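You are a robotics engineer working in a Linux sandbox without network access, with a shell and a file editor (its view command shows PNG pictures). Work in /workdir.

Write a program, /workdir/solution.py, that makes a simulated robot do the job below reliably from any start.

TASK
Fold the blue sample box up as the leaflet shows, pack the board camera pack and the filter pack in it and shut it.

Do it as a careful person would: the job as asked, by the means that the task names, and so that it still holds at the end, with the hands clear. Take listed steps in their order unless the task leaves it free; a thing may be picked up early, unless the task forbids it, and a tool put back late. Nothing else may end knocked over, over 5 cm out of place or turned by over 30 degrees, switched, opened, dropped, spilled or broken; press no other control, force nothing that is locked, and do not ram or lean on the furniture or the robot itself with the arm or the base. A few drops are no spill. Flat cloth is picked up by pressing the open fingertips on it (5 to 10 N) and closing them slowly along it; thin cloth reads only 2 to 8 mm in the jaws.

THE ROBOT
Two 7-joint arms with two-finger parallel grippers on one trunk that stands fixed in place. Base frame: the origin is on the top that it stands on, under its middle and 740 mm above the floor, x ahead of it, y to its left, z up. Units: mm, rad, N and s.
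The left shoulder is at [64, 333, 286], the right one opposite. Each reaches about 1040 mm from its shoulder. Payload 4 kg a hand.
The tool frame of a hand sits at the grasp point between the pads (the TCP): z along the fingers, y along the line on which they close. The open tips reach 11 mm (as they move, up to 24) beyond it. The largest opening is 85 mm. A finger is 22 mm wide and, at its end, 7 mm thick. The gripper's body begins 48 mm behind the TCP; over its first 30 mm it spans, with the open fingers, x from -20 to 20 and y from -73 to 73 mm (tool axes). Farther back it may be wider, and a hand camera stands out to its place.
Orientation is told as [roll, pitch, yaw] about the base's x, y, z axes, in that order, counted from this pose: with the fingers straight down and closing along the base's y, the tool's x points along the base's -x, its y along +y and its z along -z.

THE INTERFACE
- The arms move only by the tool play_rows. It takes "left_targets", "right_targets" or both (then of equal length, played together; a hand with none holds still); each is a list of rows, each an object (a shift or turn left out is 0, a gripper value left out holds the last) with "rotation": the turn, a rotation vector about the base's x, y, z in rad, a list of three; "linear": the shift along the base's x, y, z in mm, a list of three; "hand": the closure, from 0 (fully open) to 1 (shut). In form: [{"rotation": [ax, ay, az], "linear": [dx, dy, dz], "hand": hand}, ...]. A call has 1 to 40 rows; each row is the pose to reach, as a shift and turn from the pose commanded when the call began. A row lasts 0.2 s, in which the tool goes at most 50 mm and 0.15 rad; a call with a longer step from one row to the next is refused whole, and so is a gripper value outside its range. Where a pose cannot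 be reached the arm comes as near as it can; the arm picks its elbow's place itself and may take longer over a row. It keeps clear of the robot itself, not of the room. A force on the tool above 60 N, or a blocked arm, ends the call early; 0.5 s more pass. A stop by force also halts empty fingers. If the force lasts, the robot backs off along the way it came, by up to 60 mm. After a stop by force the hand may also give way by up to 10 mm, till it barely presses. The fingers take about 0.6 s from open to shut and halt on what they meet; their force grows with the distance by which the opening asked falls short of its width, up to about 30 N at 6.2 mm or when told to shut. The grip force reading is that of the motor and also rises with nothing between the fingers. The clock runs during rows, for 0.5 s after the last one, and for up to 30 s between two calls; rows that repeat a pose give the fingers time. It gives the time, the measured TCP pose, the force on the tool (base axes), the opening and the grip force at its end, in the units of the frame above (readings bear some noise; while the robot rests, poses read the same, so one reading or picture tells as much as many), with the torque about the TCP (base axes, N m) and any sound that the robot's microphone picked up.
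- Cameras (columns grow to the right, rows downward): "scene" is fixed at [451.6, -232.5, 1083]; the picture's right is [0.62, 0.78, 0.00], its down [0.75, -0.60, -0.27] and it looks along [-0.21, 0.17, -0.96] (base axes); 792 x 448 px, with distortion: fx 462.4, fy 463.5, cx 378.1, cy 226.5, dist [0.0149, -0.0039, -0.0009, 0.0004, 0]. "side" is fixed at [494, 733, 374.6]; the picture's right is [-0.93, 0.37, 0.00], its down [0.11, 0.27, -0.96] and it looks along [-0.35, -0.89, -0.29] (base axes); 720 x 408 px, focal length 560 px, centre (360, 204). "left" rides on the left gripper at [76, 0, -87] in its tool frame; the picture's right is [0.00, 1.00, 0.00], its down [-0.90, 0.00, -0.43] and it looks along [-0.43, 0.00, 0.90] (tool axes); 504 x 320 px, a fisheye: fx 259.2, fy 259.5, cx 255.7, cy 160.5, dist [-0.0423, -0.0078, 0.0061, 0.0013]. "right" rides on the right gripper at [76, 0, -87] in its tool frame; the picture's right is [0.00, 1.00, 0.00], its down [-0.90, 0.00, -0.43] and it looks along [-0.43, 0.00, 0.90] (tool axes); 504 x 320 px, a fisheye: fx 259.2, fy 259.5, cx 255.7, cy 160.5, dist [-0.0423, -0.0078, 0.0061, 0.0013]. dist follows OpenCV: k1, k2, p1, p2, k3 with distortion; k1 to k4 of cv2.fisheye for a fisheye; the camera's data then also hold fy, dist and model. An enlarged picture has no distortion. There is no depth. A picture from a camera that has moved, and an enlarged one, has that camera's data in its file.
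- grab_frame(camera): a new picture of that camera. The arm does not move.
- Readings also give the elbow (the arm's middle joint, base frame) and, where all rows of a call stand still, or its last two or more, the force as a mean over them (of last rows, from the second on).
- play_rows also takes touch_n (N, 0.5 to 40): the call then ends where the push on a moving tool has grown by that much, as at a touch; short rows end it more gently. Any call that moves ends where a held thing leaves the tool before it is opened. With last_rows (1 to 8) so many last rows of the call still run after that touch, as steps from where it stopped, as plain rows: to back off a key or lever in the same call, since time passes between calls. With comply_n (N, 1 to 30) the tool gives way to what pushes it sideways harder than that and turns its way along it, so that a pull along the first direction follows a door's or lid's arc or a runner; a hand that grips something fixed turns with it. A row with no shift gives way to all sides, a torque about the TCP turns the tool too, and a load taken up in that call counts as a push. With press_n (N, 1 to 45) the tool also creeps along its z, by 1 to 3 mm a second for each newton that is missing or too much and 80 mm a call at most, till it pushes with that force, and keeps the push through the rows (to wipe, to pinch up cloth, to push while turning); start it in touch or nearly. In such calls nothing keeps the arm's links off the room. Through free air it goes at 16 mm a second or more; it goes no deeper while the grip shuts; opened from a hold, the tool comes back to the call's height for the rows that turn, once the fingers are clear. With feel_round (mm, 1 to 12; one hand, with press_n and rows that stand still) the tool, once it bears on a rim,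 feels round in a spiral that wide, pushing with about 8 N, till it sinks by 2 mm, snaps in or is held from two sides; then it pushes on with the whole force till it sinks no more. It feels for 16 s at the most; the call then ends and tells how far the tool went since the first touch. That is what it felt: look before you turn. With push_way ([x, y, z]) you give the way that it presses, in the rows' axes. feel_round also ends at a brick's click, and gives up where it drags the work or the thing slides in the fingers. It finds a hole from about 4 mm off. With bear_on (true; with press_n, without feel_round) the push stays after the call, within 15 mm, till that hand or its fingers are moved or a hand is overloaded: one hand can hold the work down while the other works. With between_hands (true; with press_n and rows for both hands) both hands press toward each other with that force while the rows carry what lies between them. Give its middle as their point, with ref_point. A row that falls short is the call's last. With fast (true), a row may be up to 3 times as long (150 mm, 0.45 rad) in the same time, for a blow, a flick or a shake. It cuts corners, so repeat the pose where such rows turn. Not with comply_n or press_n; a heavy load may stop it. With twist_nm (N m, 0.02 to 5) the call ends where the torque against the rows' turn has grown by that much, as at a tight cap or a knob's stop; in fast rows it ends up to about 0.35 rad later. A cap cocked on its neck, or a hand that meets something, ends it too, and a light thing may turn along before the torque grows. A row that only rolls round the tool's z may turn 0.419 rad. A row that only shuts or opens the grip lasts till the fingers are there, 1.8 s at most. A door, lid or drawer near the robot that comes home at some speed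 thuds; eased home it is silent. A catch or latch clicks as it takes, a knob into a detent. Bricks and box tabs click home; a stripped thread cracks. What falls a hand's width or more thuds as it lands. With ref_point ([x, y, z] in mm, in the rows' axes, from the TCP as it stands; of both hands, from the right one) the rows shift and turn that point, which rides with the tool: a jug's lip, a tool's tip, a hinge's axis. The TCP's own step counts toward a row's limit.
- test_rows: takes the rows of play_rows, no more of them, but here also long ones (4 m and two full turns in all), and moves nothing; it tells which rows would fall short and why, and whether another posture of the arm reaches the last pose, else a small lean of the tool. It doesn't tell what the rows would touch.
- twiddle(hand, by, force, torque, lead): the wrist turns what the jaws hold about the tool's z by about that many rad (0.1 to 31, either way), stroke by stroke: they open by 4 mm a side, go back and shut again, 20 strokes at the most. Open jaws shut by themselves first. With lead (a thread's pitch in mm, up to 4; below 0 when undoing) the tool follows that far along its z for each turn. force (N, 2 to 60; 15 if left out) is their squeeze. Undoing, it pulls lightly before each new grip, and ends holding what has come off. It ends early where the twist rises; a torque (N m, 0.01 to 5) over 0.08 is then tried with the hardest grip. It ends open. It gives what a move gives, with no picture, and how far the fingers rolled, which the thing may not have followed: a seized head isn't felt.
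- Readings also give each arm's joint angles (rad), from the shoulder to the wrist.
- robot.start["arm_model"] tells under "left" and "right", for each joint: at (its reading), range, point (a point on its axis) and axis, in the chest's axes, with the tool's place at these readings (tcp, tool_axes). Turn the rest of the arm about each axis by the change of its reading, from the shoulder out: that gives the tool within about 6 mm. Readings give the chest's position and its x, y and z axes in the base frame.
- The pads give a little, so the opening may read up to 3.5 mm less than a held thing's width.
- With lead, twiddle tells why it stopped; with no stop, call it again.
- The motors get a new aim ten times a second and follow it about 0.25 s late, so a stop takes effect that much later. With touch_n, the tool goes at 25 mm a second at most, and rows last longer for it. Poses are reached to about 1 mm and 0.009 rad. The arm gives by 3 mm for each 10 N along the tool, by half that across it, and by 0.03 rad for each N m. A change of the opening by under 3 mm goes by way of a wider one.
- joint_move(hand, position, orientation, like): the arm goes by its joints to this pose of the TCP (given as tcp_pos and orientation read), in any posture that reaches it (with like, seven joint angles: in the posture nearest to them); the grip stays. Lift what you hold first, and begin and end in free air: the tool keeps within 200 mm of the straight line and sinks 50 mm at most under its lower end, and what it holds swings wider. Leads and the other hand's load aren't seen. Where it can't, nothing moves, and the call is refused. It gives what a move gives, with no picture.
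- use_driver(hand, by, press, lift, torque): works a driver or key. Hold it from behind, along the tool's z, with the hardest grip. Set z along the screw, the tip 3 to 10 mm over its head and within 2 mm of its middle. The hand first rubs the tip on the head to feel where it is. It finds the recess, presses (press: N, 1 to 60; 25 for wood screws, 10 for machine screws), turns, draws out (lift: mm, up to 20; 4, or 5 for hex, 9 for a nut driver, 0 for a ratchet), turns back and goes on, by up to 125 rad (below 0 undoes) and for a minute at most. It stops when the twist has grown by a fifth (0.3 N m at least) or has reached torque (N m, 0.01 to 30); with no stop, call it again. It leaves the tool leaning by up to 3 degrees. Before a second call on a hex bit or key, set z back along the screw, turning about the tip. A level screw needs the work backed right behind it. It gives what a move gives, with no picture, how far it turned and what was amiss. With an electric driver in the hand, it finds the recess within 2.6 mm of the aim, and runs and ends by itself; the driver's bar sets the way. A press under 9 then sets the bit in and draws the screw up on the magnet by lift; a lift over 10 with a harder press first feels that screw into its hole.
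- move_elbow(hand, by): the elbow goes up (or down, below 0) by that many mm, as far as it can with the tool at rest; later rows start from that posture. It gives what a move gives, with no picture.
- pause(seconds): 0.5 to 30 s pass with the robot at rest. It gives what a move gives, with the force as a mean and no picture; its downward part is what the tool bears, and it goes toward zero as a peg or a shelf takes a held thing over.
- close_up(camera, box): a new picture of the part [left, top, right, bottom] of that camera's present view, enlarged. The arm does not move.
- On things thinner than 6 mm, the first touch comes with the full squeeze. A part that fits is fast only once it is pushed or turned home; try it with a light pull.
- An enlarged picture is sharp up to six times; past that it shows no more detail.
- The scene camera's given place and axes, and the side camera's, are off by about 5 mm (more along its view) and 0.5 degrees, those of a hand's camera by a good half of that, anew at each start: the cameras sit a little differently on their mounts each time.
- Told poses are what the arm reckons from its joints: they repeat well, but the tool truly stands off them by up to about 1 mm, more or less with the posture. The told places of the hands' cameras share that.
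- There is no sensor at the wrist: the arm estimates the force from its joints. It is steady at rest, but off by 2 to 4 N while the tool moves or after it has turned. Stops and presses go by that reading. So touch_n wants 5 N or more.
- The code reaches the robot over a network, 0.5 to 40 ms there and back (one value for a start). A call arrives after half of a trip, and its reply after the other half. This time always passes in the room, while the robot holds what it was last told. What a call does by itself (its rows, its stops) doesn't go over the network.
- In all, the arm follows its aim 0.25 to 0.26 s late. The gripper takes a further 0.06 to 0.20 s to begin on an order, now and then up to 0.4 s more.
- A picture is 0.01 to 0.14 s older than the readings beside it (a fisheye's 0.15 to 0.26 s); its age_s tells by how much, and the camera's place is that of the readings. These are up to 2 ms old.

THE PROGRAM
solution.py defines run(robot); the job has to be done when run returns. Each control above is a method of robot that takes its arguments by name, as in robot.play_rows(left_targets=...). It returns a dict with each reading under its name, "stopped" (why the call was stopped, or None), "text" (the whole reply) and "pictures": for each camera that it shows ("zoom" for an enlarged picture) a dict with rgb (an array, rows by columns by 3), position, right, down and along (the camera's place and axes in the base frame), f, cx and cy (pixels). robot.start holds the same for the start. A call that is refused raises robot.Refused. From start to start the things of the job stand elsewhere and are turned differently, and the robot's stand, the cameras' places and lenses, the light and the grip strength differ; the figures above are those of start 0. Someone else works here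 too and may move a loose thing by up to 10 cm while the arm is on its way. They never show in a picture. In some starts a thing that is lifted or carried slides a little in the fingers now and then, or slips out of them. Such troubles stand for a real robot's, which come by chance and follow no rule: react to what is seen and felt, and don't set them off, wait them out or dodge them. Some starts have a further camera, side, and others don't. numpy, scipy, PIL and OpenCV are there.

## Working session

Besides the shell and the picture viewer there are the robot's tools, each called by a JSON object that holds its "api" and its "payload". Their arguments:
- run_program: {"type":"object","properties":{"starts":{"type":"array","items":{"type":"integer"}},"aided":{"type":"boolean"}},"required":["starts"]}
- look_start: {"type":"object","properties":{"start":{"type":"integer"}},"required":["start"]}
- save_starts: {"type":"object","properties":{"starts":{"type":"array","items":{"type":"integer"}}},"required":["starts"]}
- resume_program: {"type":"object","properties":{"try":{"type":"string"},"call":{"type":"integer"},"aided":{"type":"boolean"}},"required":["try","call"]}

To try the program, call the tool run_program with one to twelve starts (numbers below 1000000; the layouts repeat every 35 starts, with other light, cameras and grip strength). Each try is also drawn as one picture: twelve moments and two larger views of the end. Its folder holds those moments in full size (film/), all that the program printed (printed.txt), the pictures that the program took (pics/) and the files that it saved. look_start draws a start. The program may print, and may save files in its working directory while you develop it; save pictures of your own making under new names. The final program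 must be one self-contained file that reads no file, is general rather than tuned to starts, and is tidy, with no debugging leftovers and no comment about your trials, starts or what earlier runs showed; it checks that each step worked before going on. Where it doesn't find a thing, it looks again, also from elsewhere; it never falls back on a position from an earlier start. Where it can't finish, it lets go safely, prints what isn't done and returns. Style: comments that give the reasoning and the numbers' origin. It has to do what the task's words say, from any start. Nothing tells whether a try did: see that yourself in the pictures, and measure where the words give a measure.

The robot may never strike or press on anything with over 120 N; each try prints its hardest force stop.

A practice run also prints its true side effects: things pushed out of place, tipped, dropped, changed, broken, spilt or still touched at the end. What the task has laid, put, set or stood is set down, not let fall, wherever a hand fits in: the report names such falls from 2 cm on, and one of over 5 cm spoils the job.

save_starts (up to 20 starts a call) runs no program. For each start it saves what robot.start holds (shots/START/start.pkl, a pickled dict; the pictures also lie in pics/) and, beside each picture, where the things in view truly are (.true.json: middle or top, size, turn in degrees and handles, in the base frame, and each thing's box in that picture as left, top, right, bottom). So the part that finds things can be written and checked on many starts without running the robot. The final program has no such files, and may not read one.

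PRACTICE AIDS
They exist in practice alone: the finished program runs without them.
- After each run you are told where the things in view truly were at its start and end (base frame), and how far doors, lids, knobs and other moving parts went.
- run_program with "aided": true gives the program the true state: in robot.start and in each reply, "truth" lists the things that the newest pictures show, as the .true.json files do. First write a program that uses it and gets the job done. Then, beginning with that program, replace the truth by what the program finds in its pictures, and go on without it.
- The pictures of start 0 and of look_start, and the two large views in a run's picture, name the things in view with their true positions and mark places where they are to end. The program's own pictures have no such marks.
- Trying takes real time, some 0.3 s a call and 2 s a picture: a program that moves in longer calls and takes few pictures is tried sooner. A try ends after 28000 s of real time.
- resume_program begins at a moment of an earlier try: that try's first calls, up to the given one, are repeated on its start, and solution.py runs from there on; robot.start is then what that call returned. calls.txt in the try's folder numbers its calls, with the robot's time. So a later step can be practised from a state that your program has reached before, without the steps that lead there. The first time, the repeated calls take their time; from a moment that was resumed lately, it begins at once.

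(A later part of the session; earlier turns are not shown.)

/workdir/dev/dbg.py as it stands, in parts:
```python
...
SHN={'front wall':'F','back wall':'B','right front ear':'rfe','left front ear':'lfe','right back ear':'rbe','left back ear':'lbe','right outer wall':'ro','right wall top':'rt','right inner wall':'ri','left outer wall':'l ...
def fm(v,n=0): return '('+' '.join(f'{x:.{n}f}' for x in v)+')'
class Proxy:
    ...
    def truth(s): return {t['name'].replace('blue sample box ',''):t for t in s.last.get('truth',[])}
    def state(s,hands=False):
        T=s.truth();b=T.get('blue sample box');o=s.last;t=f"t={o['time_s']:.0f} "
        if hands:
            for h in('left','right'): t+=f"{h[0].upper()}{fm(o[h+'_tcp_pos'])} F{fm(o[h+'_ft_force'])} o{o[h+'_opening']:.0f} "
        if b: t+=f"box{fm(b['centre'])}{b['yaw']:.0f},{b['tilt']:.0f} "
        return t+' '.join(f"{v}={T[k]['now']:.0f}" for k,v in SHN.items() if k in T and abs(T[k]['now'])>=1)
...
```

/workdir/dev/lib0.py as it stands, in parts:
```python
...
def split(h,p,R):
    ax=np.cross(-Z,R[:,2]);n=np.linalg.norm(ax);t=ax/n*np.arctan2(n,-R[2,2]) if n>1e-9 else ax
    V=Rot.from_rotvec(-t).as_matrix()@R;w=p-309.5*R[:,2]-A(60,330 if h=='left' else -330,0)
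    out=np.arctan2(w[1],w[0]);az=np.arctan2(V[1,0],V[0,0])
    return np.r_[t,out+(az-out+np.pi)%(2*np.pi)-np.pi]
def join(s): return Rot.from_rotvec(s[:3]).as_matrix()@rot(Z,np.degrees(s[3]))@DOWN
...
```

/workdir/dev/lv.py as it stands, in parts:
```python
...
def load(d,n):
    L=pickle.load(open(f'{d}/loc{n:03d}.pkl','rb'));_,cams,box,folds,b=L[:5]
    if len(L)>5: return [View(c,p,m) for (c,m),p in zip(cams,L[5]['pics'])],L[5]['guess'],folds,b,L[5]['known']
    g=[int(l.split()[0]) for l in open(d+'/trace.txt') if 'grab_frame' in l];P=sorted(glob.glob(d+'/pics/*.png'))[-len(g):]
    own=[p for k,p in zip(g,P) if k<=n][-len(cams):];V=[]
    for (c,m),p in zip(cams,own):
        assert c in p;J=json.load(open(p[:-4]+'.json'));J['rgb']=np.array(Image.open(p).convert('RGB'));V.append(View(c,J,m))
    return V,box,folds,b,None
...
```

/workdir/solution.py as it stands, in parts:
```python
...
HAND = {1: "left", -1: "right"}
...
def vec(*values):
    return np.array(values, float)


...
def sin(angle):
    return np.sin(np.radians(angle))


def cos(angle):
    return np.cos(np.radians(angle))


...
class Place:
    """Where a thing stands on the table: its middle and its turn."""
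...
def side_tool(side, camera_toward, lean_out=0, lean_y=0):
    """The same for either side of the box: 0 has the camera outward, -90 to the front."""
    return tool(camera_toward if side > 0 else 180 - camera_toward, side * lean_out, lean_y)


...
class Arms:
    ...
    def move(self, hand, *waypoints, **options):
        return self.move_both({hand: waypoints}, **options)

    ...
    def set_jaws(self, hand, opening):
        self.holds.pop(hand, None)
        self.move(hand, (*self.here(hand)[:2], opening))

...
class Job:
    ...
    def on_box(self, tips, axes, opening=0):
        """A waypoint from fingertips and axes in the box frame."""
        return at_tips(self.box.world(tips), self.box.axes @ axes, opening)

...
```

```bash
cd /workdir/dev; cat dbg.py b.sh q.sh t.sh lv.py; ls ../runs | tail -12
```

```text
# ======================= development hooks =======================
import pickle,traceback,glob
np.set_printoptions(precision=1,suppress=True,linewidth=200)
SHN={'front wall':'F','back wall':'B','right front ear':'rfe','left front ear':'lfe','right back ear':'rbe','left back ear':'lbe','right outer wall':'ro','right wall top':'rt','right inner wall':'ri','left outer wall':'lo','left wall top':'lt','left inner wall':'li','lid':'L','right lid wing':'rw','left lid wing':'lw','tuck flap':'T'}
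def fm(v,n=0): return '('+' '.join(f'{x:.{n}f}' for x in v)+')'
class Proxy:
    def __init__(s,r): s._r=r;s.n=0;s.start=r.start;s.Refused=r.Refused;s.last=r.start;s.fmax=0;s.log=open('trace.txt','w');s.jl=open('joints.txt','w');s.where=''
    def __getattr__(s,k):
        def f(**kw):
            o=getattr(s._r,k)(**kw);s.n+=1;s.last={**s.last,**o}
            ex=[l for l in o['text'].split('\n') if any(w in l for w in('out of reach','stopped','heard')) and 'as much as was asked' not in l and k!='move_elbow']
            if ex: print(f'   [{s.n}] >>',' | '.join(ex)[:230])
            st=[x.name+':'+str(x.lineno) for x in traceback.extract_stack()[:-1] if x.name not in('f','g','play','move','move_both','run','<module>','<listcomp>')][-3:]
            s.log.write(f"{s.n} {k} {'/'.join(st)} {s.state(True)}\n");s.log.flush()
            s.jl.write(f"{s.n} {st[-1].split(':')[0] if st else ''}/{st[0].split(':')[0] if st else ''} "+' '.join(h[0].upper()+fm(np.degrees(s.last[h+'_joint angles']))+'e'+fm(s.last[h+'_elbow']) for h in('left','right'))+'\n');s.jl.flush()
            return o
        return f
    def truth(s): return {t['name'].replace('blue sample box ',''):t for t in s.last.get('truth',[])}
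    def state(s,hands=False):
        T=s.truth();b=T.get('blue sample box');o=s.last;t=f"t={o['time_s']:.0f} "
        if hands:
            for h in('left','right'): t+=f"{h[0].upper()}{fm(o[h+'_tcp_pos'])} F{fm(o[h+'_ft_force'])} o{o[h+'_opening']:.0f} "
        if b: t+=f"box{fm(b['centre'])}{b['yaw']:.0f},{b['tilt']:.0f} "
        return t+' '.join(f"{v}={T[k]['now']:.0f}" for k,v in SHN.items() if k in T and abs(T[k]['now'])>=1)
def hook(name,after):
    old=getattr(Job,name)
    def g(self,*a,**k):
        r=old(self,*a,**k);after(self,r,*a,**k);return r
    setattr(Job,name,g)
_fit=fit_box;FIRM=[0]
def fit_box(*a,**k):
    r=_fit(*a,**k);FIRM[0]=r[1];return r
def _loc(j,r,views,calibrate=False):
    p=j.robot;b=p.truth().get('blue sample box');e=fm(j.box.numbers()-vec(*b['centre'][:2],b['yaw']),1) if b else ''
    pickle.dump((p.n,[(v.camera,v.mount) for v in views],j.box.numbers(),j.folds,b),open(f'loc{p.n:03d}.pkl','wb'))
    print(f'  [{p.n}] locate {r} {fm(j.box.numbers(),1)} err{e} f{FIRM[0]:.0f}')
hook('locate',_loc)
def _spot(j,r,pack,*a):
    t=j.robot.truth().get(pack.name)
    print(f'  [{j.robot.n}] spot {pack.name[:6]} {r}',fm(pack.place.numbers()) if r else '',(fm(t['centre']),t['yaw']) if t else '')
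hook('spot',_spot)
hook('press_lid',lambda j,r:print(f'  press_lid {r:.1f}',j.robot.state()))
hook('steer_tuck',lambda j,r:print(f'  steered',j.robot.state()))
hook('fold_seen',lambda j,r,v,name:print(f'  seen {name} {r}'))
hook('is_packed',lambda j,r,k,v:print(f'  packed {r}',fm(j.box.local(k.place.middle)[:2],1),round(wrap(k.place.yaw-j.box.yaw))) if r else 0)
_bo=Job.back_off
def _back(j):
    import sys
    print(f'  [{j.robot.n}] at',[x.name+':'+str(x.lineno) for x in traceback.extract_tb(sys.exc_info()[2])][1:],j.robot.state(True));_bo(j)
Job.back_off=_back
def run(robot):
    p=Proxy(robot);job=Job(p);steps=job.steps();names=[s[1].__name__+''.join(str(a) for a in s[2] if isinstance(a,int)) for s in steps];i0=0;t0=time.time()
    if RESUME:
        d=glob.glob(f'/workdir/runs/{RESUME[0]}*')[0];i0=names.index(RESUME[1])
        S=pickle.load(open(glob.glob(d+f'/**/st_{RESUME[1]}.pkl',recursive=True)[0],'rb'))
        p.n=S['n'];job.box=S['box'] is not None and Place(*S['box']);job.folds=S['folds'];job.mounts=S['mounts'];job.leaflet_ahead=S['la']
        for k,q in zip(job.packs,S['packs']): k.place=None if q is None else Place(*q)
        job.arms.aim,job.arms.holds,job.arms.pressing=S['aim'],S['holds'],S['pressing'];job.__dict__.update(S.get('more',{}))
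    for nm,st in list(zip(names,steps))[i0:]:
        pickle.dump(dict(n=p.n,box=job.box.numbers() if job.box else None,folds=job.folds,mounts=job.mounts,la=job.leaflet_ahead,packs=[k.place.numbers() if k.place else None for k in job.packs],aim=job.arms.aim,holds=job.arms.holds,pressing=job.arms.pressing,more=dict(walls_held=job.walls_held)),open(f'st_{nm}.pkl','wb'))
        if nm==STOP: break
        print(f'[{p.n}] == {nm} real{time.time()-t0:.0f} {p.state()}')
        try:
            if not job.see_through(*st[1:]): print('GAVE UP');break
        except Exception as e:
            print('FAILED',repr(e),[x.name+':'+str(x.lineno) for x in traceback.extract_tb(e.__traceback__)]);break
    job.look('scene');print(f'[{p.n}] END real{time.time()-t0:.0f}',p.state(True));print(' '*3000)
#!/bin/bash
# b.sh [STOP] [run stage] : dev build ; b.sh final : plain build
cd /workdir/dev
if [ "$1" = final ]; then cat src/*.py > /workdir/solution.py; exit; fi
R=None; [ -n "$2" ] && R="('$2','$3')"
( cat src/*.py dbg.py; [ -f extra.py ] && cat extra.py; echo "STOP='$1';RESUME=$R" ) > /workdir/solution.py; python3 -m py_compile /workdir/solution.py
#!/bin/bash
./p.sh ${1:-1} 200 | sed -E 's/ (F=90|F=89|[lr][fb]e=(90|89)|[lr]o=(90|89)|[lr]t=8.|[lr]i=9.)//g'
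#!/bin/bash
# t.sh from to [run] : trace lines
d=$(ls -d /workdir/runs/${3}* | sort -V | tail -1)
awk -v a=$1 -v b=$2 '$1>=a && $1<=b' $d/trace.txt | sed -E 's/play_rows //; s/_run_code:88\///; s/:[0-9]+//g; s/ t=[0-9]+//' | cut -c1-${W:-200}
# lv.py run [n,n..] : redo the locates of a run and draw them
import sys,glob,pickle,json,os
src=''.join(open(f).read() for f in sorted(glob.glob('/workdir/dev/src/*.py')));exec(src)
from PIL import Image
np.set_printoptions(precision=1,suppress=True,linewidth=200)
def load(d,n):
    L=pickle.load(open(f'{d}/loc{n:03d}.pkl','rb'));_,cams,box,folds,b=L[:5]
    if len(L)>5: return [View(c,p,m) for (c,m),p in zip(cams,L[5]['pics'])],L[5]['guess'],folds,b,L[5]['known']
    g=[int(l.split()[0]) for l in open(d+'/trace.txt') if 'grab_frame' in l];P=sorted(glob.glob(d+'/pics/*.png'))[-len(g):]
    own=[p for k,p in zip(g,P) if k<=n][-len(cams):];V=[]
    for (c,m),p in zip(cams,own):
        assert c in p;J=json.load(open(p[:-4]+'.json'));J['rgb']=np.array(Image.open(p).convert('RGB'));V.append(View(c,J,m))
    return V,box,folds,b,None
def draw(v,place,folds,k=3):
    im=cv2.resize(np.uint8(np.clip(v.rgb*1.3,0,255)),None,fx=k,fy=k,interpolation=cv2.INTER_CUBIC)
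    p,n,_=silhouette(v,place,folds);px=v.project(place.world(p))
    for q in px: cv2.circle(im,tuple(np.int32((q+.5)*k)),1,(255,0,0),-1)
    for q in find_edges(v,place,folds,4)[2]: cv2.circle(im,tuple(np.int32((q+.5)*k)),1,(0,255,0),-1)
    c=np.int32(np.clip(v.project(place.world(vec(0,20,30))),(110,80),(np.array(v.rgb.shape[1::-1])-(110,80)))*k)
    return im[c[1]-80*k:c[1]+80*k,c[0]-110*k:c[0]+110*k]
if __name__=='__main__':
    d=glob.glob(f'/workdir/runs/{sys.argv[1]}*')[0];ims=[]
    N=eval(sys.argv[2]) if len(sys.argv)>2 else sorted(int(f[-7:-4]) for f in glob.glob(d+'/loc*.pkl'))
    for n in N:
        V,box,folds,b,known=load(d,n);T=Place(*b['centre'][:2],b['yaw'])
        g=search_box(V,folds,Place(*box),15,0 if known else 5);pl,f,_=fit_box(V,folds,g,known and (Place(*known[0]),known[1]))
        print(n,[v.camera for v in V],'guess',g.numbers()-T.numbers(),'err',pl.numbers()-T.numbers(),round(f))
        ims+=[draw(v,T,folds) for v in V]
    ims=ims[:9]
    while len(ims)%3: ims.append(ims[0]*0)
    Image.fromarray(np.vstack([np.hstack(ims[i:i+3]) for i in range(0,len(ims),3)])).save('/workdir/dev/a.png')
033_start32
034_start32
035_start32
036_start32
037_start32
038_start32
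039_start32
040_start32
041_start32
042_start0
042_start31
042_start5
```

```bash
cd /workdir/dev; W=260 ./t.sh 172 200 042_start0; echo; W=260 ./t.sh 330 356 042_start31; echo; grep -n "fold_side" ../runs/042_start5/printed.txt
```

```text
172 grab_frame check_folds/measure/look L(320 150 246) F(-2 -1 2) o84 R(304 -55 57) F(-1 1 1) o3 box(250 1 2)90,0 F=90 B=85 rfe=87 lfe=87 rbe=82 lbe=82 L=1 lw=1
173 fold_side/hold/carry L(320 150 246) F(-2 -1 2) o84 R(304 -55 57) F(-1 1 0) o3 box(250 1 2)90,0 F=90 B=85 rfe=87 lfe=87 rbe=82 lbe=82 L=1 lw=1
174 grab_frame hold/measure/look L(320 150 246) F(-2 -1 2) o84 R(304 -55 57) F(-1 1 0) o3 box(250 1 2)90,0 F=90 B=85 rfe=87 lfe=87 rbe=82 lbe=82 L=1 lw=1
175 fold_side/rest/wait_at L(361 420 245) F(-1 -1 -0) o84 R(304 -55 57) F(-1 1 -0) o3 box(250 1 2)90,0 F=90 B=84 rfe=87 lfe=87 rbe=82 lbe=82 L=1 lw=1
176 move_elbow rest/wait_at/raise_elbow L(361 420 245) F(-1 -2 0) o84 R(304 -55 57) F(-1 3 -0) o3 box(250 1 2)90,0 F=90 B=84 rfe=87 lfe=87 rbe=82 lbe=82 L=1 lw=1
177 see_through/fold_side/crease_side L(360 419 245) F(-2 -1 0) o84 R(304 28 143) F(0 1 0) o3 box(251 29 64)89,45 F=91 B=84 rfe=87 lfe=87 rbe=81 lbe=82 ro=44 L=1 lw=1
178 pause fold_side/crease_side/wait L(360 419 245) F(-2 -0 -0) o84 R(303 28 142) F(0 2 1) o3 box(250 29 64)89,45 F=91 B=84 rfe=87 lfe=87 rbe=81 lbe=82 ro=45 L=1 lw=1
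179 see_through/fold_side/crease_side L(360 419 246) F(-2 -0 -0) o84 R(303 -56 58) F(-0 1 0) o3 box(250 2 2)90,0 F=90 B=83 rfe=86 lfe=87 rbe=81 lbe=82 ro=22 L=1 lw=1
180 see_through/fold_side/roll_side L(259 268 30) F(-2 -2 1) o50 R(303 -55 58) F(-1 1 -0) o3 box(250 2 2)90,0 F=90 B=83 rfe=86 lfe=87 lbe=82 ro=22 rt=1 ri=1 L=1 lw=1
181 see_through/fold_side/roll_side L(259 123 137) F(1 0 3) o50 R(303 -55 58) F(-0 0 0) o3 box(250 2 2)90,0 F=90 B=81 rfe=89 lfe=87 rbe=89 lbe=82 ro=86 rt=8 ri=7 rw=1
182 see_through/fold_side/roll_side L(259 71 85) F(-3 1 3) o50 R(303 -56 58) F(-1 1 0) o3 box(250 2 2)90,0 F=90 B=82 rfe=90 lfe=87 rbe=90 lbe=82 ro=90 rt=70 ri=25 rw=1
183 see_through/fold_side/roll_side L(260 85 54) F(-1 -1 2) o14 R(303 -55 58) F(0 -0 0) o3 box(250 2 2)90,0 F=90 B=82 rfe=90 lfe=87 rbe=89 lbe=82 ro=90 rt=72 ri=100 rw=1
184 see_through/fold_side/roll_side L(260 86 53) F(-0 -0 2) o9 R(304 -56 58) F(-1 -1 0) o3 box(250 1 2)90,0 F=90 B=82 rfe=90 lfe=87 rbe=90 lbe=82 ro=90 rt=69 ri=111 rw=1
185 fold_side/roll_side/set_jaws L(260 85 54) F(1 -4 3) o24 R(304 -55 58) F(-1 2 1) o3 box(250 3 2)90,0 F=90 B=82 rfe=89 lfe=87 rbe=89 lbe=82 ro=89 rt=65 ri=99 rw=1
186 see_through/fold_side/seat_side L(256 84 104) F(-0 -1 -0) o24 R(304 -56 58) F(-0 1 3) o3 box(250 2 2)90,0 F=90 rfe=88 lfe=87 rbe=83 lbe=82 ro=62 rt=41 ri=62 rw=1
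187 see_through/fold_side/seat_side L(256 84 98) F(-1 -2 1) o0 R(304 -56 58) F(-1 0 2) o3 box(250 2 2)90,0 F=90 B=82 rfe=87 lfe=87 rbe=82 lbe=82 ro=51 rt=44 ri=68 rw=1
188 see_through/fold_side/seat_side L(256 82 92) F(-3 -2 18) o0 R(303 -55 58) F(-1 3 2) o3 box(250 2 2)90,0 F=90 B=82 rfe=87 lfe=87 rbe=86 lbe=82 ro=52 rt=44 ri=74 rw=1
189 see_through/fold_side/seat_side L(256 84 115) F(0 -2 2) o0 R(304 -56 58) F(-1 1 2) o3 box(250 2 2)90,0 F=90 rfe=87 lfe=87 rbe=82 lbe=82 ro=50 rt=39 ri=58 rw=1
190 see_through/fold_side/seat_side L(256 84 104) F(-2 -2 1) o0 R(303 -56 58) F(-1 1 1) o3 box(250 2 2)90,0 F=90 rfe=87 lfe=87 rbe=82 lbe=82 ro=50 rt=42 ri=64 rw=1
191 see_through/fold_side/seat_side L(256 84 98) F(-2 -2 2) o0 R(304 -56 58) F(-2 1 1) o3 box(250 2 2)90,0 F=90 B=82 rfe=87 lfe=87 rbe=82 lbe=82 ro=50 rt=44 ri=68 rw=1
192 see_through/fold_side/seat_side L(256 81 92) F(-4 -2 27) o0 R(304 -55 58) F(-1 2 1) o3 box(250 2 2)90,0 F=90 B=82 rfe=87 lfe=87 rbe=86 lbe=82 ro=52 rt=41 ri=77 rw=1
193 see_through/fold_side/seat_side L(256 84 114) F(-0 -0 -0) o0 R(304 -55 58) F(-1 1 1) o3 box(250 2 2)90,0 F=90 rfe=87 lfe=87 rbe=80 lbe=82 ro=49 rt=39 ri=59 rw=1
194 see_through/fold_side/seat_side L(256 84 104) F(-2 -2 2) o0 R(303 -55 58) F(-1 1 1) o3 box(250 2 2)90,0 F=90 rfe=87 lfe=87 rbe=80 lbe=82 ro=44 rt=43 ri=67 rw=1
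195 see_through/fold_side/seat_side L(256 84 98) F(-1 -1 3) o0 R(303 -55 58) F(-0 1 1) o3 box(250 2 2)90,0 F=90 B=82 rfe=87 lfe=87 rbe=80 lbe=82 ro=42 rt=45 ri=71 rw=1
196 see_through/fold_side/seat_side L(256 80 92) F(-3 -3 33) o0 R(304 -55 58) F(-0 2 -0) o3 box(250 2 2)89,0 F=90 B=82 rfe=87 lfe=87 rbe=90 lbe=82 ro=45 rt=40 ri=81 rw=1
197 see_through/fold_side/seat_side L(256 84 115) F(1 -1 1) o0 R(304 -55 58) F(-0 1 -0) o3 box(250 2 2)90,0 F=90 rfe=87 lfe=87 rbe=82 lbe=82 ro=42 rt=39 ri=58 rw=1
198 withdraw/let_go/set_jaws L(256 84 115) F(1 -0 1) o25 R(304 -55 58) F(-0 1 0) o3 box(250 2 2)90,0 F=90 rfe=87 lfe=87 rbe=82 lbe=82 ro=36 rt=38 ri=57 rw=1
199 back_off/withdraw/let_go L(278 84 203) F(-1 -0 1) o25 R(304 -55 58) F(-0 0 1) o3 box(250 2 2)90,0 F=90 B=83 rfe=87 lfe=87 lbe=82 ri=57 rw=1 lw=1
200 _back/back_off/withdraw L(278 84 250) F(-0 -3 1) o25 R(304 -55 58) F(-0 0 1) o3 box(250 2 2)90,0 F=90 B=83 rfe=87 lfe=87 lbe=82 rw=1 lw=1

330 measure/hover/wait_at L(320 151 245) F(2 -0 -0) o84 R(304 -54 58) F(-0 0 0) o3 box(250 -2 2)90,0 F=90 B=86 rfe=86 lfe=88 rbe=82 lbe=82 L=1 lw=1
331 move_elbow hover/wait_at/raise_elbow L(320 150 245) F(2 -0 -1) o84 R(304 -54 58) F(-1 -0 0) o3 box(250 -1 2)90,0 F=90 B=86 rfe=86 lfe=88 rbe=82 lbe=82 L=1 lw=1
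332 grab_frame check_folds/measure/look L(320 150 245) F(2 -0 -1) o84 R(304 -54 58) F(-1 -0 0) o3 box(250 -2 2)90,0 F=90 B=86 rfe=86 lfe=88 rbe=82 lbe=82 L=1 lw=1
333 fold_side/hold/carry L(320 150 245) F(2 -1 -1) o84 R(304 -54 58) F(-1 -1 1) o3 box(249 0 2)90,0 F=90 B=85 rfe=86 lfe=88 rbe=82 lbe=82 L=1 lw=1
334 grab_frame hold/measure/look L(320 150 245) F(2 -1 -1) o84 R(304 -54 58) F(-1 -1 1) o3 box(249 0 2)90,0 F=90 B=85 rfe=86 lfe=88 rbe=82 lbe=82 L=1 lw=1
335 fold_side/rest/wait_at L(360 421 244) F(2 -1 -0) o84 R(304 -53 58) F(-1 0 0) o3 box(249 0 2)90,0 F=90 B=85 rfe=86 lfe=88 rbe=82 lbe=82 L=1 lw=1
336 move_elbow rest/wait_at/raise_elbow L(360 420 245) F(2 -1 -0) o84 R(304 -54 58) F(-0 0 1) o3 box(250 0 2)90,0 F=90 B=85 rfe=86 lfe=88 rbe=82 lbe=82 L=1 lw=1
337 see_through/fold_side/crease_side L(360 420 244) F(2 -0 -0) o84 R(304 29 141) F(-1 -1 2) o3 box(251 29 63)89,44 F=91 B=84 rfe=87 lfe=88 rbe=82 lbe=82 L=1 lw=1
338 pause fold_side/crease_side/wait L(360 420 244) F(2 -0 -0) o84 R(303 29 141) F(-0 -1 2) o3 box(251 30 63)89,44 F=91 B=84 rfe=87 lfe=88 rbe=82 lbe=82 L=1 lw=1
339 see_through/fold_side/crease_side L(360 420 245) F(2 -0 -0) o84 R(304 -53 59) F(-0 2 4) o3 box(249 1 2)90,0 F=90 B=83 rfe=86 lfe=88 rbe=82 lbe=82 ro=22 L=1 lw=1
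340 see_through/fold_side/roll_side L(258 266 31) F(3 -1 0) o50 R(303 -54 58) F(0 2 4) o3 box(249 1 2)90,0 F=90 B=83 rfe=86 lfe=88 lbe=82 ro=22 rt=1 ri=1 L=1 lw=1
341 see_through/fold_side/roll_side L(259 121 136) F(2 1 0) o49 R(303 -54 58) F(-1 -1 4) o3 box(249 0 2)90,0 F=90 B=82 rfe=89 lfe=88 rbe=89 lbe=82 ro=86 rt=7 ri=6 rw=1
342 see_through/fold_side/roll_side L(259 70 85) F(2 -2 3) o50 R(303 -54 58) F(-2 -0 4) o3 box(249 0 2)90,0 F=90 B=82 rfe=90 lfe=88 rbe=90 lbe=82 ro=90 rt=76 ri=18 rw=1
343 see_through/fold_side/roll_side L(260 83 53) F(4 -3 -0) o17 R(303 -53 58) F(-0 1 3) o3 box(249 2 2)90,0 F=90 B=83 rfe=89 lfe=88 rbe=89 lbe=82 ro=89 rt=81 ri=87 rw=1
344 see_through/fold_side/roll_side L(260 86 54) F(3 1 4) o10 R(303 -53 58) F(-0 2 3) o3 box(249 1 2)90,0 F=90 B=83 rfe=90 lfe=88 rbe=90 lbe=82 ro=90 rt=69 ri=109 rw=1
345 fold_side/roll_side/set_jaws L(261 85 53) F(3 -0 1) o24 R(303 -53 58) F(-0 2 3) o3 box(249 1 2)90,0 F=90 B=83 rfe=89 lfe=88 rbe=89 lbe=82 ro=89 rt=68 ri=98 rw=1
346 see_through/fold_side/seat_side L(256 84 104) F(2 0 1) o24 R(303 -54 58) F(-1 0 4) o3 box(249 1 2)90,0 F=90 rfe=87 lfe=88 rbe=83 lbe=82 ro=58 rt=46 ri=58 rw=1
347 see_through/fold_side/seat_side L(256 84 98) F(2 0 1) o0 R(303 -54 58) F(-2 -0 4) o3 box(249 1 2)90,0 F=90 B=83 rfe=86 lfe=88 rbe=82 lbe=82 ro=50 rt=49 ri=63 rw=1
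348 see_through/fold_side/seat_side L(256 82 91) F(1 -1 18) o0 R(303 -54 58) F(-1 0 3) o3 box(249 1 2)90,0 F=90 B=83 rfe=86 lfe=88 rbe=85 lbe=82 ro=51 rt=48 ri=70 rw=1
349 see_through/fold_side/seat_side L(256 84 115) F(3 -0 0) o0 R(304 -54 58) F(-1 -0 4) o3 box(249 1 2)90,0 F=90 rfe=86 lfe=88 rbe=82 lbe=82 ro=50 rt=44 ri=56 rw=1
350 see_through/fold_side/seat_side L(256 84 104) F(3 -0 0) o0 R(304 -54 58) F(-1 -0 4) o3 box(249 1 2)90,0 F=90 rfe=86 lfe=88 rbe=82 lbe=82 ro=50 rt=47 ri=60 rw=1
351 see_through/fold_side/seat_side L(256 84 98) F(2 -1 0) o0 R(304 -54 58) F(-1 -0 4) o3 box(249 1 2)90,0 F=90 B=83 rfe=86 lfe=88 rbe=82 lbe=82 ro=50 rt=49 ri=63 rw=1
352 see_through/fold_side/seat_side L(256 81 91) F(-1 -1 23) o0 R(304 -54 58) F(-1 1 3) o3 box(249 1 2)90,0 F=90 B=83 rfe=86 lfe=88 rbe=86 lbe=82 ro=51 rt=46 ri=72 rw=1
353 see_through/fold_side/seat_side L(256 84 114) F(1 1 -0) o0 R(304 -54 58) F(-1 0 4) o3 box(249 1 2)90,0 F=90 rfe=86 lfe=88 rbe=82 lbe=82 ro=49 rt=44 ri=56 rw=1
354 see_through/fold_side/seat_side L(256 84 103) F(2 1 1) o0 R(304 -54 58) F(-0 0 4) o3 box(249 1 2)90,0 F=90 rfe=86 lfe=88 rbe=82 lbe=82 ro=49 rt=47 ri=60 rw=1
355 see_through/fold_side/seat_side L(256 84 98) F(2 1 0) o0 R(304 -54 58) F(-1 -1 4) o3 box(250 1 2)90,0 F=90 B=84 rfe=86 lfe=88 rbe=82 lbe=82 ro=49 rt=49 ri=63 rw=1
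356 see_through/fold_side/seat_side L(256 80 90) F(-3 -2 30) o0 R(304 -54 58) F(-1 0 3) o3 box(249 1 2)90,0 F=90 B=84 rfe=87 lfe=88 rbe=90 lbe=82 ro=52 rt=44 ri=75 rw=1

33:[166] == fold_side1 real872 t=364 box(249 1 2)90,0 F=90 B=86 rfe=87 lfe=86 rbe=83 lbe=83 L=1 lw=1
36:[186] == fold_side-1 real970 t=402 box(249 0 2)90,0 F=90 B=84 rfe=90 lfe=86 rbe=90 lbe=83 ro=90 rt=81 ri=99 rw=1
```

```bash
cd /workdir/dev; grep -E "roll_side|seat_side|crease_side" ../runs/042_start5/trace.txt | sed -E 's/play_rows //; s/_run_code:88\///; s/:[0-9]+//g' | cut -c1-260; echo; grep -E "roll_side|seat_side" ../runs/040_start32/trace.txt | sed -E 's/play_rows //; s/_run_code:88\///; s/:[0-9]+//g' | cut -c1-260
```

```text
171 see_through/fold_side/crease_side t=372 L(359 420 245) F(1 1 -1) o85 R(303 28 143) F(-0 -1 2) o3 box(250 28 64)89,45 F=90 B=84 rfe=86 lfe=86 rbe=83 lbe=83 ro=45 L=1 lw=1
172 pause fold_side/crease_side/wait t=376 L(359 420 245) F(1 1 -1) o85 R(303 28 142) F(-1 -0 2) o3 box(250 28 64)89,45 F=90 B=84 rfe=86 lfe=86 rbe=83 lbe=83 ro=45 L=1 lw=1
173 see_through/fold_side/crease_side t=379 L(359 420 245) F(1 1 -1) o85 R(303 -56 58) F(-0 2 4) o3 box(249 1 2)90,0 F=90 B=83 rfe=86 lfe=86 rbe=83 lbe=83 ro=22 L=1 lw=1
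174 see_through/fold_side/roll_side t=381 L(259 267 30) F(1 1 1) o50 R(303 -56 58) F(-1 0 4) o3 box(249 0 2)90,0 F=90 B=83 rfe=86 lfe=86 lbe=83 rt=1 ri=1 L=1 lw=1
175 see_through/fold_side/roll_side t=384 L(259 122 136) F(0 1 -0) o50 R(303 -57 58) F(0 -1 4) o3 box(249 -1 2)90,0 F=90 B=82 rfe=89 lfe=86 rbe=89 lbe=83 ro=86 rt=7 ri=6 rw=1
176 see_through/fold_side/roll_side t=386 L(259 70 86) F(-1 -0 1) o50 R(303 -57 58) F(0 -2 4) o3 box(249 -1 2)90,0 F=90 B=82 rfe=90 lfe=86 rbe=90 lbe=83 ro=90 rt=79 ri=14 rw=1
177 see_through/fold_side/roll_side t=389 L(260 83 55) F(-0 -2 0) o18 R(303 -55 58) F(1 3 2) o3 box(249 1 2)90,0 F=90 B=84 rfe=89 lfe=86 rbe=89 lbe=83 ro=89 rt=83 ri=84 rw=1
178 see_through/fold_side/roll_side t=392 L(260 86 55) F(-1 1 3) o10 R(303 -55 57) F(-0 0 3) o3 box(249 1 2)90,0 F=90 B=84 rfe=90 lfe=86 rbe=90 lbe=83 ro=90 rt=71 ri=109 rw=1
179 fold_side/roll_side/set_jaws t=392 L(260 85 53) F(-0 0 -1) o24 R(303 -56 58) F(-1 1 2) o3 box(249 0 2)90,0 F=90 B=84 rfe=90 lfe=86 rbe=90 lbe=83 ro=90 rt=72 ri=107 rw=1
180 see_through/fold_side/seat_side t=394 L(255 83 104) F(-1 1 -1) o24 R(303 -56 58) F(-1 0 3) o3 box(249 0 2)90,0 F=90 rfe=90 lfe=86 rbe=90 lbe=83 ro=90 rt=72 ri=107 rw=1
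181 see_through/fold_side/seat_side t=395 L(255 84 98) F(0 1 0) o0 R(303 -56 58) F(-1 0 2) o3 box(249 0 2)90,0 F=90 rfe=90 lfe=86 rbe=90 lbe=83 ro=90 rt=72 ri=107 rw=1
182 see_through/fold_side/seat_side t=396 L(256 82 90) F(-1 -0 13) o0 R(303 -56 58) F(-0 1 2) o3 box(249 0 2)90,0 F=90 B=84 rfe=90 lfe=86 rbe=89 lbe=83 ro=90 rt=81 ri=98 rw=1
183 see_through/fold_side/seat_side t=397 L(256 84 114) F(1 1 1) o0 R(303 -56 58) F(-1 -1 3) o3 box(249 0 2)90,0 F=90 rfe=90 lfe=86 rbe=89 lbe=83 ro=90 rt=81 ri=98 rw=1
194 see_through/fold_side/crease_side t=414 L(264 -5 162) F(-0 0 3) o10 R(360 -420 245) F(-2 -0 -2) o85 box(249 -29 64)90,44 F=90 B=84 rfe=90 lfe=86 rbe=90 lbe=82 ro=90 rt=82 ri=99 rw=1
195 pause fold_side/crease_side/wait t=419 L(264 -6 162) F(-1 -1 3) o10 R(360 -420 245) F(-2 -1 -2) o85 box(249 -28 64)90,44 F=90 B=84 rfe=90 lfe=86 rbe=90 lbe=82 ro=90 rt=82 ri=99 rw=1
196 see_through/fold_side/crease_side t=421 L(264 85 56) F(-1 1 6) o10 R(360 -420 245) F(-0 -0 -1) o85 box(249 0 2)90,0 F=90 B=84 rfe=90 lfe=86 rbe=90 lbe=82 ro=90 rt=81 ri=99 rw=1
197 see_through/fold_side/roll_side t=424 L(264 85 56) F(-1 -0 2) o10 R(257 -266 30) F(-2 -2 -2) o50 box(249 0 2)90,0 F=90 B=84 rfe=90 rbe=90 ro=90 rt=81 ri=99 lo=20 lt=1 li=1 rw=1
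198 see_through/fold_side/roll_side t=427 L(264 85 56) F(-1 0 3) o10 R(257 -123 137) F(-0 -2 1) o50 box(249 0 2)90,0 F=90 B=84 rfe=90 rbe=90 ro=90 rt=81 ri=99 lo=86 lt=7 li=6 rw=1 lw=1
199 see_through/fold_side/roll_side t=429 L(264 85 56) F(-1 -0 2) o10 R(257 -71 85) F(-1 -2 0) o50 box(249 0 2)90,0 F=90 rfe=90 lfe=90 rbe=90 lbe=90 ro=90 rt=81 ri=99 lo=90 lt=83 li=11 lw=1
200 see_through/fold_side/roll_side t=432 L(265 84 57) F(-2 -2 0) o10 R(258 -83 54) F(-1 5 0) o18 box(250 -2 2)90,0 F=90 rfe=90 lfe=89 rbe=90 lbe=89 ro=90 rt=81 ri=99 lo=89 lt=85 li=81 lw=1
201 see_through/fold_side/roll_side t=434 L(265 84 57) F(-2 -2 1) o10 R(258 -85 55) F(-1 0 4) o10 box(249 -1 2)90,0 F=90 rfe=90 lfe=90 rbe=90 lbe=90 ro=90 rt=81 ri=100 lo=90 lt=69 li=110 lw=1
202 fold_side/roll_side/set_jaws t=436 L(265 85 56) F(-3 2 3) o10 R(258 -85 55) F(-1 0 -1) o24 box(249 1 2)90,0 F=90 rfe=90 lfe=90 rbe=90 lbe=90 ro=90 rt=81 ri=100 lo=90 lt=72 li=107 lw=1
203 see_through/fold_side/seat_side t=437 L(265 85 56) F(-2 1 3) o10 R(254 -85 104) F(-1 1 -3) o24 box(249 0 2)90,0 F=90 rfe=90 lfe=90 rbe=90 lbe=90 ro=90 rt=81 ri=100 lo=90 lt=72 li=107 lw=1
204 see_through/fold_side/seat_side t=438 L(265 85 56) F(-2 1 4) o10 R(254 -84 98) F(-2 0 -1) o0 box(249 0 2)90,0 F=90 rfe=90 lfe=90 rbe=90 lbe=90 ro=90 rt=81 ri=100 lo=90 lt=72 li=107 lw=1
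205 see_through/fold_side/seat_side t=440 L(265 85 56) F(0 1 3) o10 R(254 -83 90) F(-2 -1 12) o0 box(249 0 2)90,0 F=90 rfe=90 lfe=90 rbe=90 lbe=90 ro=90 rt=81 ri=100 lo=90 lt=81 li=98 lw=1
206 see_through/fold_side/seat_side t=440 L(265 85 56) F(-1 -0 2) o10 R(254 -85 115) F(-1 -0 -2) o0 box(249 0 2)90,0 F=90 rfe=90 lfe=90 rbe=90 lbe=89 ro=90 rt=81 ri=100 lo=90 lt=81 li=98 lw=1

163 right_side/fold_side/roll_side t=371 L(259 267 31) F(-4 -0 0) o50 R(303 -55 58) F(2 1 4) o3 box(250 1 2)90,0 F=90 B=85 rfe=86 lfe=88 lbe=83 ro=22 rt=1 ri=1 L=1 lw=1
164 right_side/fold_side/roll_side t=373 L(259 121 136) F(-3 3 -1) o50 R(303 -55 58) F(4 -2 2) o3 box(250 0 2)90,0 F=90 B=84 rfe=89 lfe=88 rbe=89 lbe=83 ro=87 rt=7 ri=6 rw=1
165 right_side/fold_side/roll_side t=376 L(260 70 85) F(-3 1 4) o50 R(303 -55 58) F(2 -2 1) o3 box(249 0 2)90,0 F=90 B=84 rfe=90 lfe=88 rbe=90 lbe=83 ro=90 rt=82 ri=12 L=1 rw=1
166 right_side/fold_side/roll_side t=379 L(261 82 54) F(-4 -1 1) o18 R(303 -54 57) F(2 -2 1) o3 box(250 1 2)90,0 F=90 B=84 rfe=89 lfe=88 rbe=89 lbe=83 ro=89 rt=84 ri=82 rw=1
167 right_side/fold_side/roll_side t=382 L(260 86 53) F(-4 3 1) o9 R(303 -55 58) F(1 -3 1) o3 box(250 0 2)90,0 F=90 B=84 rfe=90 lfe=88 rbe=90 lbe=83 ro=90 rt=70 ri=110 rw=1
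168 fold_side/roll_side/set_jaws t=383 L(260 85 54) F(-4 0 0) o24 R(303 -54 58) F(2 1 2) o3 box(250 1 2)90,0 F=90 B=84 rfe=90 lfe=88 rbe=90 lbe=83 ro=90 rt=72 ri=107 rw=1
169 right_side/fold_side/seat_side t=384 L(256 83 104) F(-3 0 -0) o24 R(303 -54 58) F(2 2 3) o3 box(250 1 2)90,0 F=90 rfe=90 lfe=88 rbe=90 lbe=83 ro=90 rt=72 ri=107 rw=1
170 right_side/fold_side/seat_side t=385 L(256 83 97) F(-2 1 1) o0 R(303 -54 58) F(2 1 2) o3 box(250 1 2)90,0 F=90 B=84 rfe=90 lfe=88 rbe=90 lbe=83 ro=90 rt=72 ri=107 rw=1
171 seat_side/touch/shift t=386 L(256 82 91) F(-0 -0 -1) o0 R(303 -54 58) F(1 0 -1) o3 box(249 1 2)90,0 F=90 B=84 rfe=90 lfe=88 rbe=89 lbe=83 ro=90 rt=81 ri=98 rw=1
172 fold_side/seat_side/shift t=387 L(257 81 89) F(-2 -2 10) o0 R(303 -54 58) F(2 -0 -1) o3 box(250 1 2)90,0 F=90 B=84 rfe=90 lfe=88 rbe=89 lbe=83 ro=90 rt=81 ri=98 rw=1
173 fold_side/seat_side/shift t=388 L(256 84 114) F(-2 -1 -2) o0 R(303 -54 58) F(1 0 -1) o3 box(250 1 2)90,0 F=90 rfe=90 lfe=88 rbe=89 lbe=83 ro=90 rt=81 ri=98 rw=1
185 left_side/fold_side/roll_side t=412 L(265 86 56) F(-2 -0 -1) o10 R(258 -266 30) F(0 -1 -0) o50 box(250 1 2)90,0 F=90 B=84 rfe=90 rbe=90 ro=90 rt=81 ri=99 lo=20 lt=1 li=1 rw=1
186 left_side/fold_side/roll_side t=415 L(264 86 56) F(-1 2 -1) o10 R(258 -121 136) F(-1 -2 -1) o50 box(250 1 2)90,0 F=90 rfe=90 lfe=89 rbe=90 ro=90 rt=81 ri=99 lo=87 lt=6 li=6 rw=1 lw=1
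187 left_side/fold_side/roll_side t=417 L(264 86 56) F(-2 1 1) o10 R(259 -70 84) F(0 -1 2) o50 box(250 1 2)90,0 F=90 rfe=90 lfe=90 rbe=90 lbe=90 ro=90 rt=81 ri=99 lo=90 lt=82 li=12 lw=1
188 left_side/fold_side/roll_side t=420 L(264 85 56) F(-0 -2 -2) o10 R(259 -83 53) F(0 4 -0) o18 box(250 0 2)90,0 F=90 rfe=90 lfe=89 rbe=90 lbe=89 ro=90 rt=81 ri=99 lo=89 lt=85 li=81 lw=1
189 left_side/fold_side/roll_side t=422 L(264 86 56) F(-1 0 -1) o10 R(259 -85 54) F(-1 0 2) o10 box(250 1 2)90,0 F=90 rfe=90 lfe=90 rbe=90 lbe=90 ro=90 rt=81 ri=99 lo=90 lt=70 li=110 lw=1
190 fold_side/roll_side/set_jaws t=423 L(264 86 56) F(-1 0 -1) o10 R(259 -85 53) F(-2 -1 -1) o24 box(250 1 2)90,0 F=90 rfe=90 lfe=90 rbe=90 lbe=90 ro=90 rt=81 ri=99 lo=90 lt=73 li=106 lw=1
191 left_side/fold_side/seat_side t=424 L(264 86 56) F(-1 0 -1) o10 R(255 -82 104) F(0 0 -1) o24 box(250 1 2)90,0 F=90 rfe=90 lfe=90 rbe=90 lbe=90 ro=90 rt=81 ri=99 lo=90 lt=73 li=106 lw=1
192 left_side/fold_side/seat_side t=426 L(264 86 56) F(-1 0 -2) o10 R(255 -83 97) F(1 -1 0) o0 box(250 1 2)90,0 F=90 rfe=90 lfe=90 rbe=90 lbe=90 ro=90 rt=81 ri=99 lo=90 lt=74 li=106 lw=1
193 seat_side/touch/shift t=427 L(264 86 56) F(-1 1 -2) o10 R(256 -82 90) F(-1 -1 1) o0 box(250 1 2)90,0 F=90 rfe=90 lfe=90 rbe=90 lbe=89 ro=90 rt=81 ri=99 lo=90 lt=81 li=98 lw=1
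194 fold_side/seat_side/shift t=428 L(264 86 56) F(-1 1 -1) o10 R(256 -82 90) F(-3 -0 15) o0 box(250 1 2)90,0 F=90 rfe=90 lfe=90 rbe=90 lbe=90 ro=90 rt=81 ri=99 lo=90 lt=82 li=98 lw=1
195 fold_side/seat_side/shift t=428 L(264 86 56) F(-2 0 -1) o10 R(254 -82 115) F(0 0 -1) o0 box(250 1 2)90,0 F=90 rfe=90 lfe=90 rbe=90 lbe=89 ro=90 rt=81 ri=99 lo=90 lt=82 li=98 lw=1
```

```bash
cd /workdir/dev; head -c 2500 ../runs/041_start32/printed.txt; ls ../runs/041_start32 | head -30; echo; head -40 ../runs/042_start0/printed.txt | cut -c1-200; head -20 ../runs/042_start0/calls.txt | cut -c1-200
```

```text
[309] == shut real0 t=642 box(421 -41 -654)110,128 
FAILED Trouble('the left hand did not feel the rim') ['run:1711', 'shut:1638', 'press_rim:1541', 'touch:665']
[314] END real9 t=649 L(286 140 105) F(-2 -2 -0) o44 R(250 -13 276) F(0 2 -2) o25 box(421 -41 -654)110,128 
                                                                                                                                                                                                                                                                                                                                                                                                                                                                                                                                                                                                                                                                                                                                                                                                                                                                                                                                                                                                                                                                                                                                                                                                                                                                                                                                                                                                                                                                                                                                                                                      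                                                                                                                                                                                                                                                                                                                                                                                                                                                                                                                                                                                                                                                                                                                                calls.txt
film
film.png
joints.txt
pics
printed.txt
solution.py
st_shut.pkl
trace.txt

[0] == survey real0 t=0 box(169 -107 2)96,0 
  [10] locate True (168.3 -105.2 95.7) err(-0.7 1.8 -0.3) f505
  [10] spot board  True (213 -409 -5) ('(215 -410 10)', -5.0)
  [10] spot filter True (93 234 -19) ('(93 232 9)', -19.0)
[10] == clear_table real55 t=20 box(169 -107 2)96,0 
  [14] spot filter True (94 233 -20) ('(93 232 9)', -19.0)
  [27] spot filter True (244 375 -1) ('(243 373 9)', 0.0)
[27] == raise_flat_front real105 t=61 box(169 -107 2)96,0 
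  [30] locate True (168.2 -105.2 95.6) err(-0.8 1.8 -0.4) f219
   [35] >> stopped in row 3 (left hand): the held thing left the tool; the commanded pose is now the measured one
   [37] >> stopped in row 2 (left hand): the held thing left the tool; the commanded pose is now the measured one
  [41] locate True (211.3 -27.5 99.3) err(-0.7 1.5 0.3) f233
   [47] >> stopped in row 2 (left hand): the held thing left the tool; the commanded pose is now the measured one
  [51] locate True (210.7 -12.2 99.9) err(-0.3 1.8 -0.1) f236
  [57] locate True (210.8 -15.3 100.2) err(-0.2 -1.3 0.2) f446
  [62] locate True (210.8 -14.7 100.3) err(-0.2 -0.7 0.3) f102
[74] == crease_back real249 t=150 box(210 -13 2)101,0 F=89
  [79] locate True (262.0 0.6 90.0) err(-0.0 -1.4 0.0) f57
  [100] locate True (230.2 -0.7 90.1) err(0.2 -1.7 0.1) f21
  seen back 56
[100] == stand_walls real383 t=199 box(230 1 2)90,0 F=89 B=58
  [102] locate True (230.2 -0.7 90.0) err(0.2 -1.7 0.0) f22
  [123] locate True (232.3 0.3 90.0) err(0.3 -0.7 -0.0) f37
  seen front 88
  seen back 80
[123] == fold_ears-1 real524 t=257 box(232 1 2)90,0 F=84 B=82 rfe=-10 lfe=-10 lbe=-16
  [132] locate True (250.3 -1.7 90.1) err(0.3 -1.7 0.1) f20
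  [147] locate True (250.5 -1.7 90.1) err(-0.5 -1.7 0.1) f21
  seen ('back ear', -1) 92
  seen ('front ear', -1) 84
[147] == fold_ears1 real697 t=317 box(251 0 2)90,0 F=90 B=86 rfe=-9 lfe=87 rbe=-16 lbe=82 L=1
  [157] locate True (250.0 0.8 90.3) err(0.0 -0.2 0.3) f19
  [172] locate True (250.1 0.7 90.5) err(0.1 -0.3 0.5) f22
  seen ('back ear', 1) 92
  seen ('front ear', 1) 96
[172] == fold_side1 real892 t=382 box(250 1 2)90,0 F=90 B=85 rfe=87 lfe=87 rbe=82 lbe=82 L=1 lw=1
  [174] locate True (250.0 0.2 90.1) err(0.0 -0.8 0.1) f21
Setback: the tabs of a side wall did not click home
  [197] at ['fold_side:1514'] t=423 L(256 84 115) F(1 -1 1) o0 R(304 -55 58) F(-0 1 -0) o3 box(250 2 2)90,0 F=90 rfe=87 lfe=87 rbe=82 lbe=82 ro=42 rt=39 ri=58 rw=1
  [210] locate True (249.7 -0.4 89.6) err(-0.3 -2.4 -0.4) f46
1 1.4 s play_rows
2 9.9 s joint_move
3 16.2 s joint_move
4 17.5 s play_rows
5 17.8 s grab_frame
6 17.9 s grab_frame
7 18.0 s grab_frame
8 20.4 s play_rows
9 20.8 s grab_frame
10 20.8 s grab_frame
11 39.3 s play_rows
12 41.7 s play_rows
13 44.4 s play_rows
14 44.7 s grab_frame
15 45.9 s play_rows
16 47.8 s play_rows
17 50.2 s play_rows
18 53.3 s play_rows
19 54.4 s play_rows
20 56.1 s play_rows
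```

```bash
cd /workdir/dev
cat > x_head.py <<'E'

def boot(robot,runname,stage):
    p=Proxy(robot);job=Job(p)
    S=pickle.load(open(f'/workdir/runs/{runname}/st_{stage}.pkl','rb'))
    job.box=Place(*S['box']);job.folds=S['folds'];job.mounts=S['mounts'];job.leaflet_ahead=S['la']
    for k,q in zip(job.packs,S['packs']): k.place=None if q is None else Place(*q)
    job.arms.holds=S['holds'];job.__dict__.update(S.get('more',{}))
    def say(t):
        T=p.truth();print(f'[{p.n}] {t:10s}',p.state(True).split('box')[0],'box',fm(T['blue sample box']['centre'],1) if 'blue sample box' in T else '',' '.join(f"{v}={T[k]['now']:.1f}" for k,v in SHN.items() if k in T and v in('B','ro','rt','ri','lo','lt','li','rbe','rfe')))
    return p,job,say
E
cat > x1.py <<'E'
def run(robot):
    p,self,say=boot(robot,'042_start0','fold_side1');say('start')
    side=1;arms, hand, axes = self.arms, HAND[side], side_tool(side, -90, 0, -14)
    def inner_finger(x, z, opening=50, told=None):
        tips = vec(side * (x + 7 + opening / 2), -4, z)
        return *self.on_box(tips, axes, opening)[:2], told or opening
    arms.move(hand, inner_finger(235, 130), inner_finger(235, 10))
    arms.move(hand, *[inner_finger(89.5 + 131 * cos(angle), max(8, 131 * sin(angle) - 15)) for angle in range(10, 91, 10)], speed=120);say('up')
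    arms.move(hand, *[inner_finger(88 - radius * sin(angle) + 1.5 * cos(angle), 63 + radius * cos(angle) + 1.5 * sin(angle))
                      for angle, radius in zip(range(10, 91, 10), np.linspace(52.7, 50, 9))], speed=60);say('level')
    arms.move(hand, inner_finger(36, 55), inner_finger(36, 32),*[inner_finger(84 - opening, 30, opening) for opening in range(45, 14, -5)], speed=40);say('narrow')
    arms.move(hand, *[inner_finger(72.5, 30, 11)] * 3, *[inner_finger(72.5, 30, 11, 7)] * 3);say('pinch')
    for z in (28,26,24,22):
        arms.move(hand, inner_finger(72.5, z, 11, 7));say(f'down{z}')
    arms.set_jaws(hand,0);say('hard')
    for z in (20,18,16,14):
        arms.move(hand, (*inner_finger(72.5, z, 11)[:2],0));say(f'down{z}')
    arms.set_jaws(hand, 24);say('open')
    print(' '*3000)
E
cat > xb.sh <<'E'
#!/bin/bash
cd /workdir/dev; ( cat src/*.py dbg.py x_head.py $1; echo "STOP='';RESUME=None" ) > /workdir/solution.py; python3 -m py_compile /workdir/solution.py
E
chmod +x xb.sh; ./xb.sh x1.py; sed -n 176,182p ../runs/042_start0/calls.txt
```

```text
176 386.5 s move_elbow
177 389.3 s play_rows
178 393.8 s pause
179 396.5 s play_rows
180 399.5 s play_rows
181 401.8 s play_rows
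182 404.1 s play_rows
```

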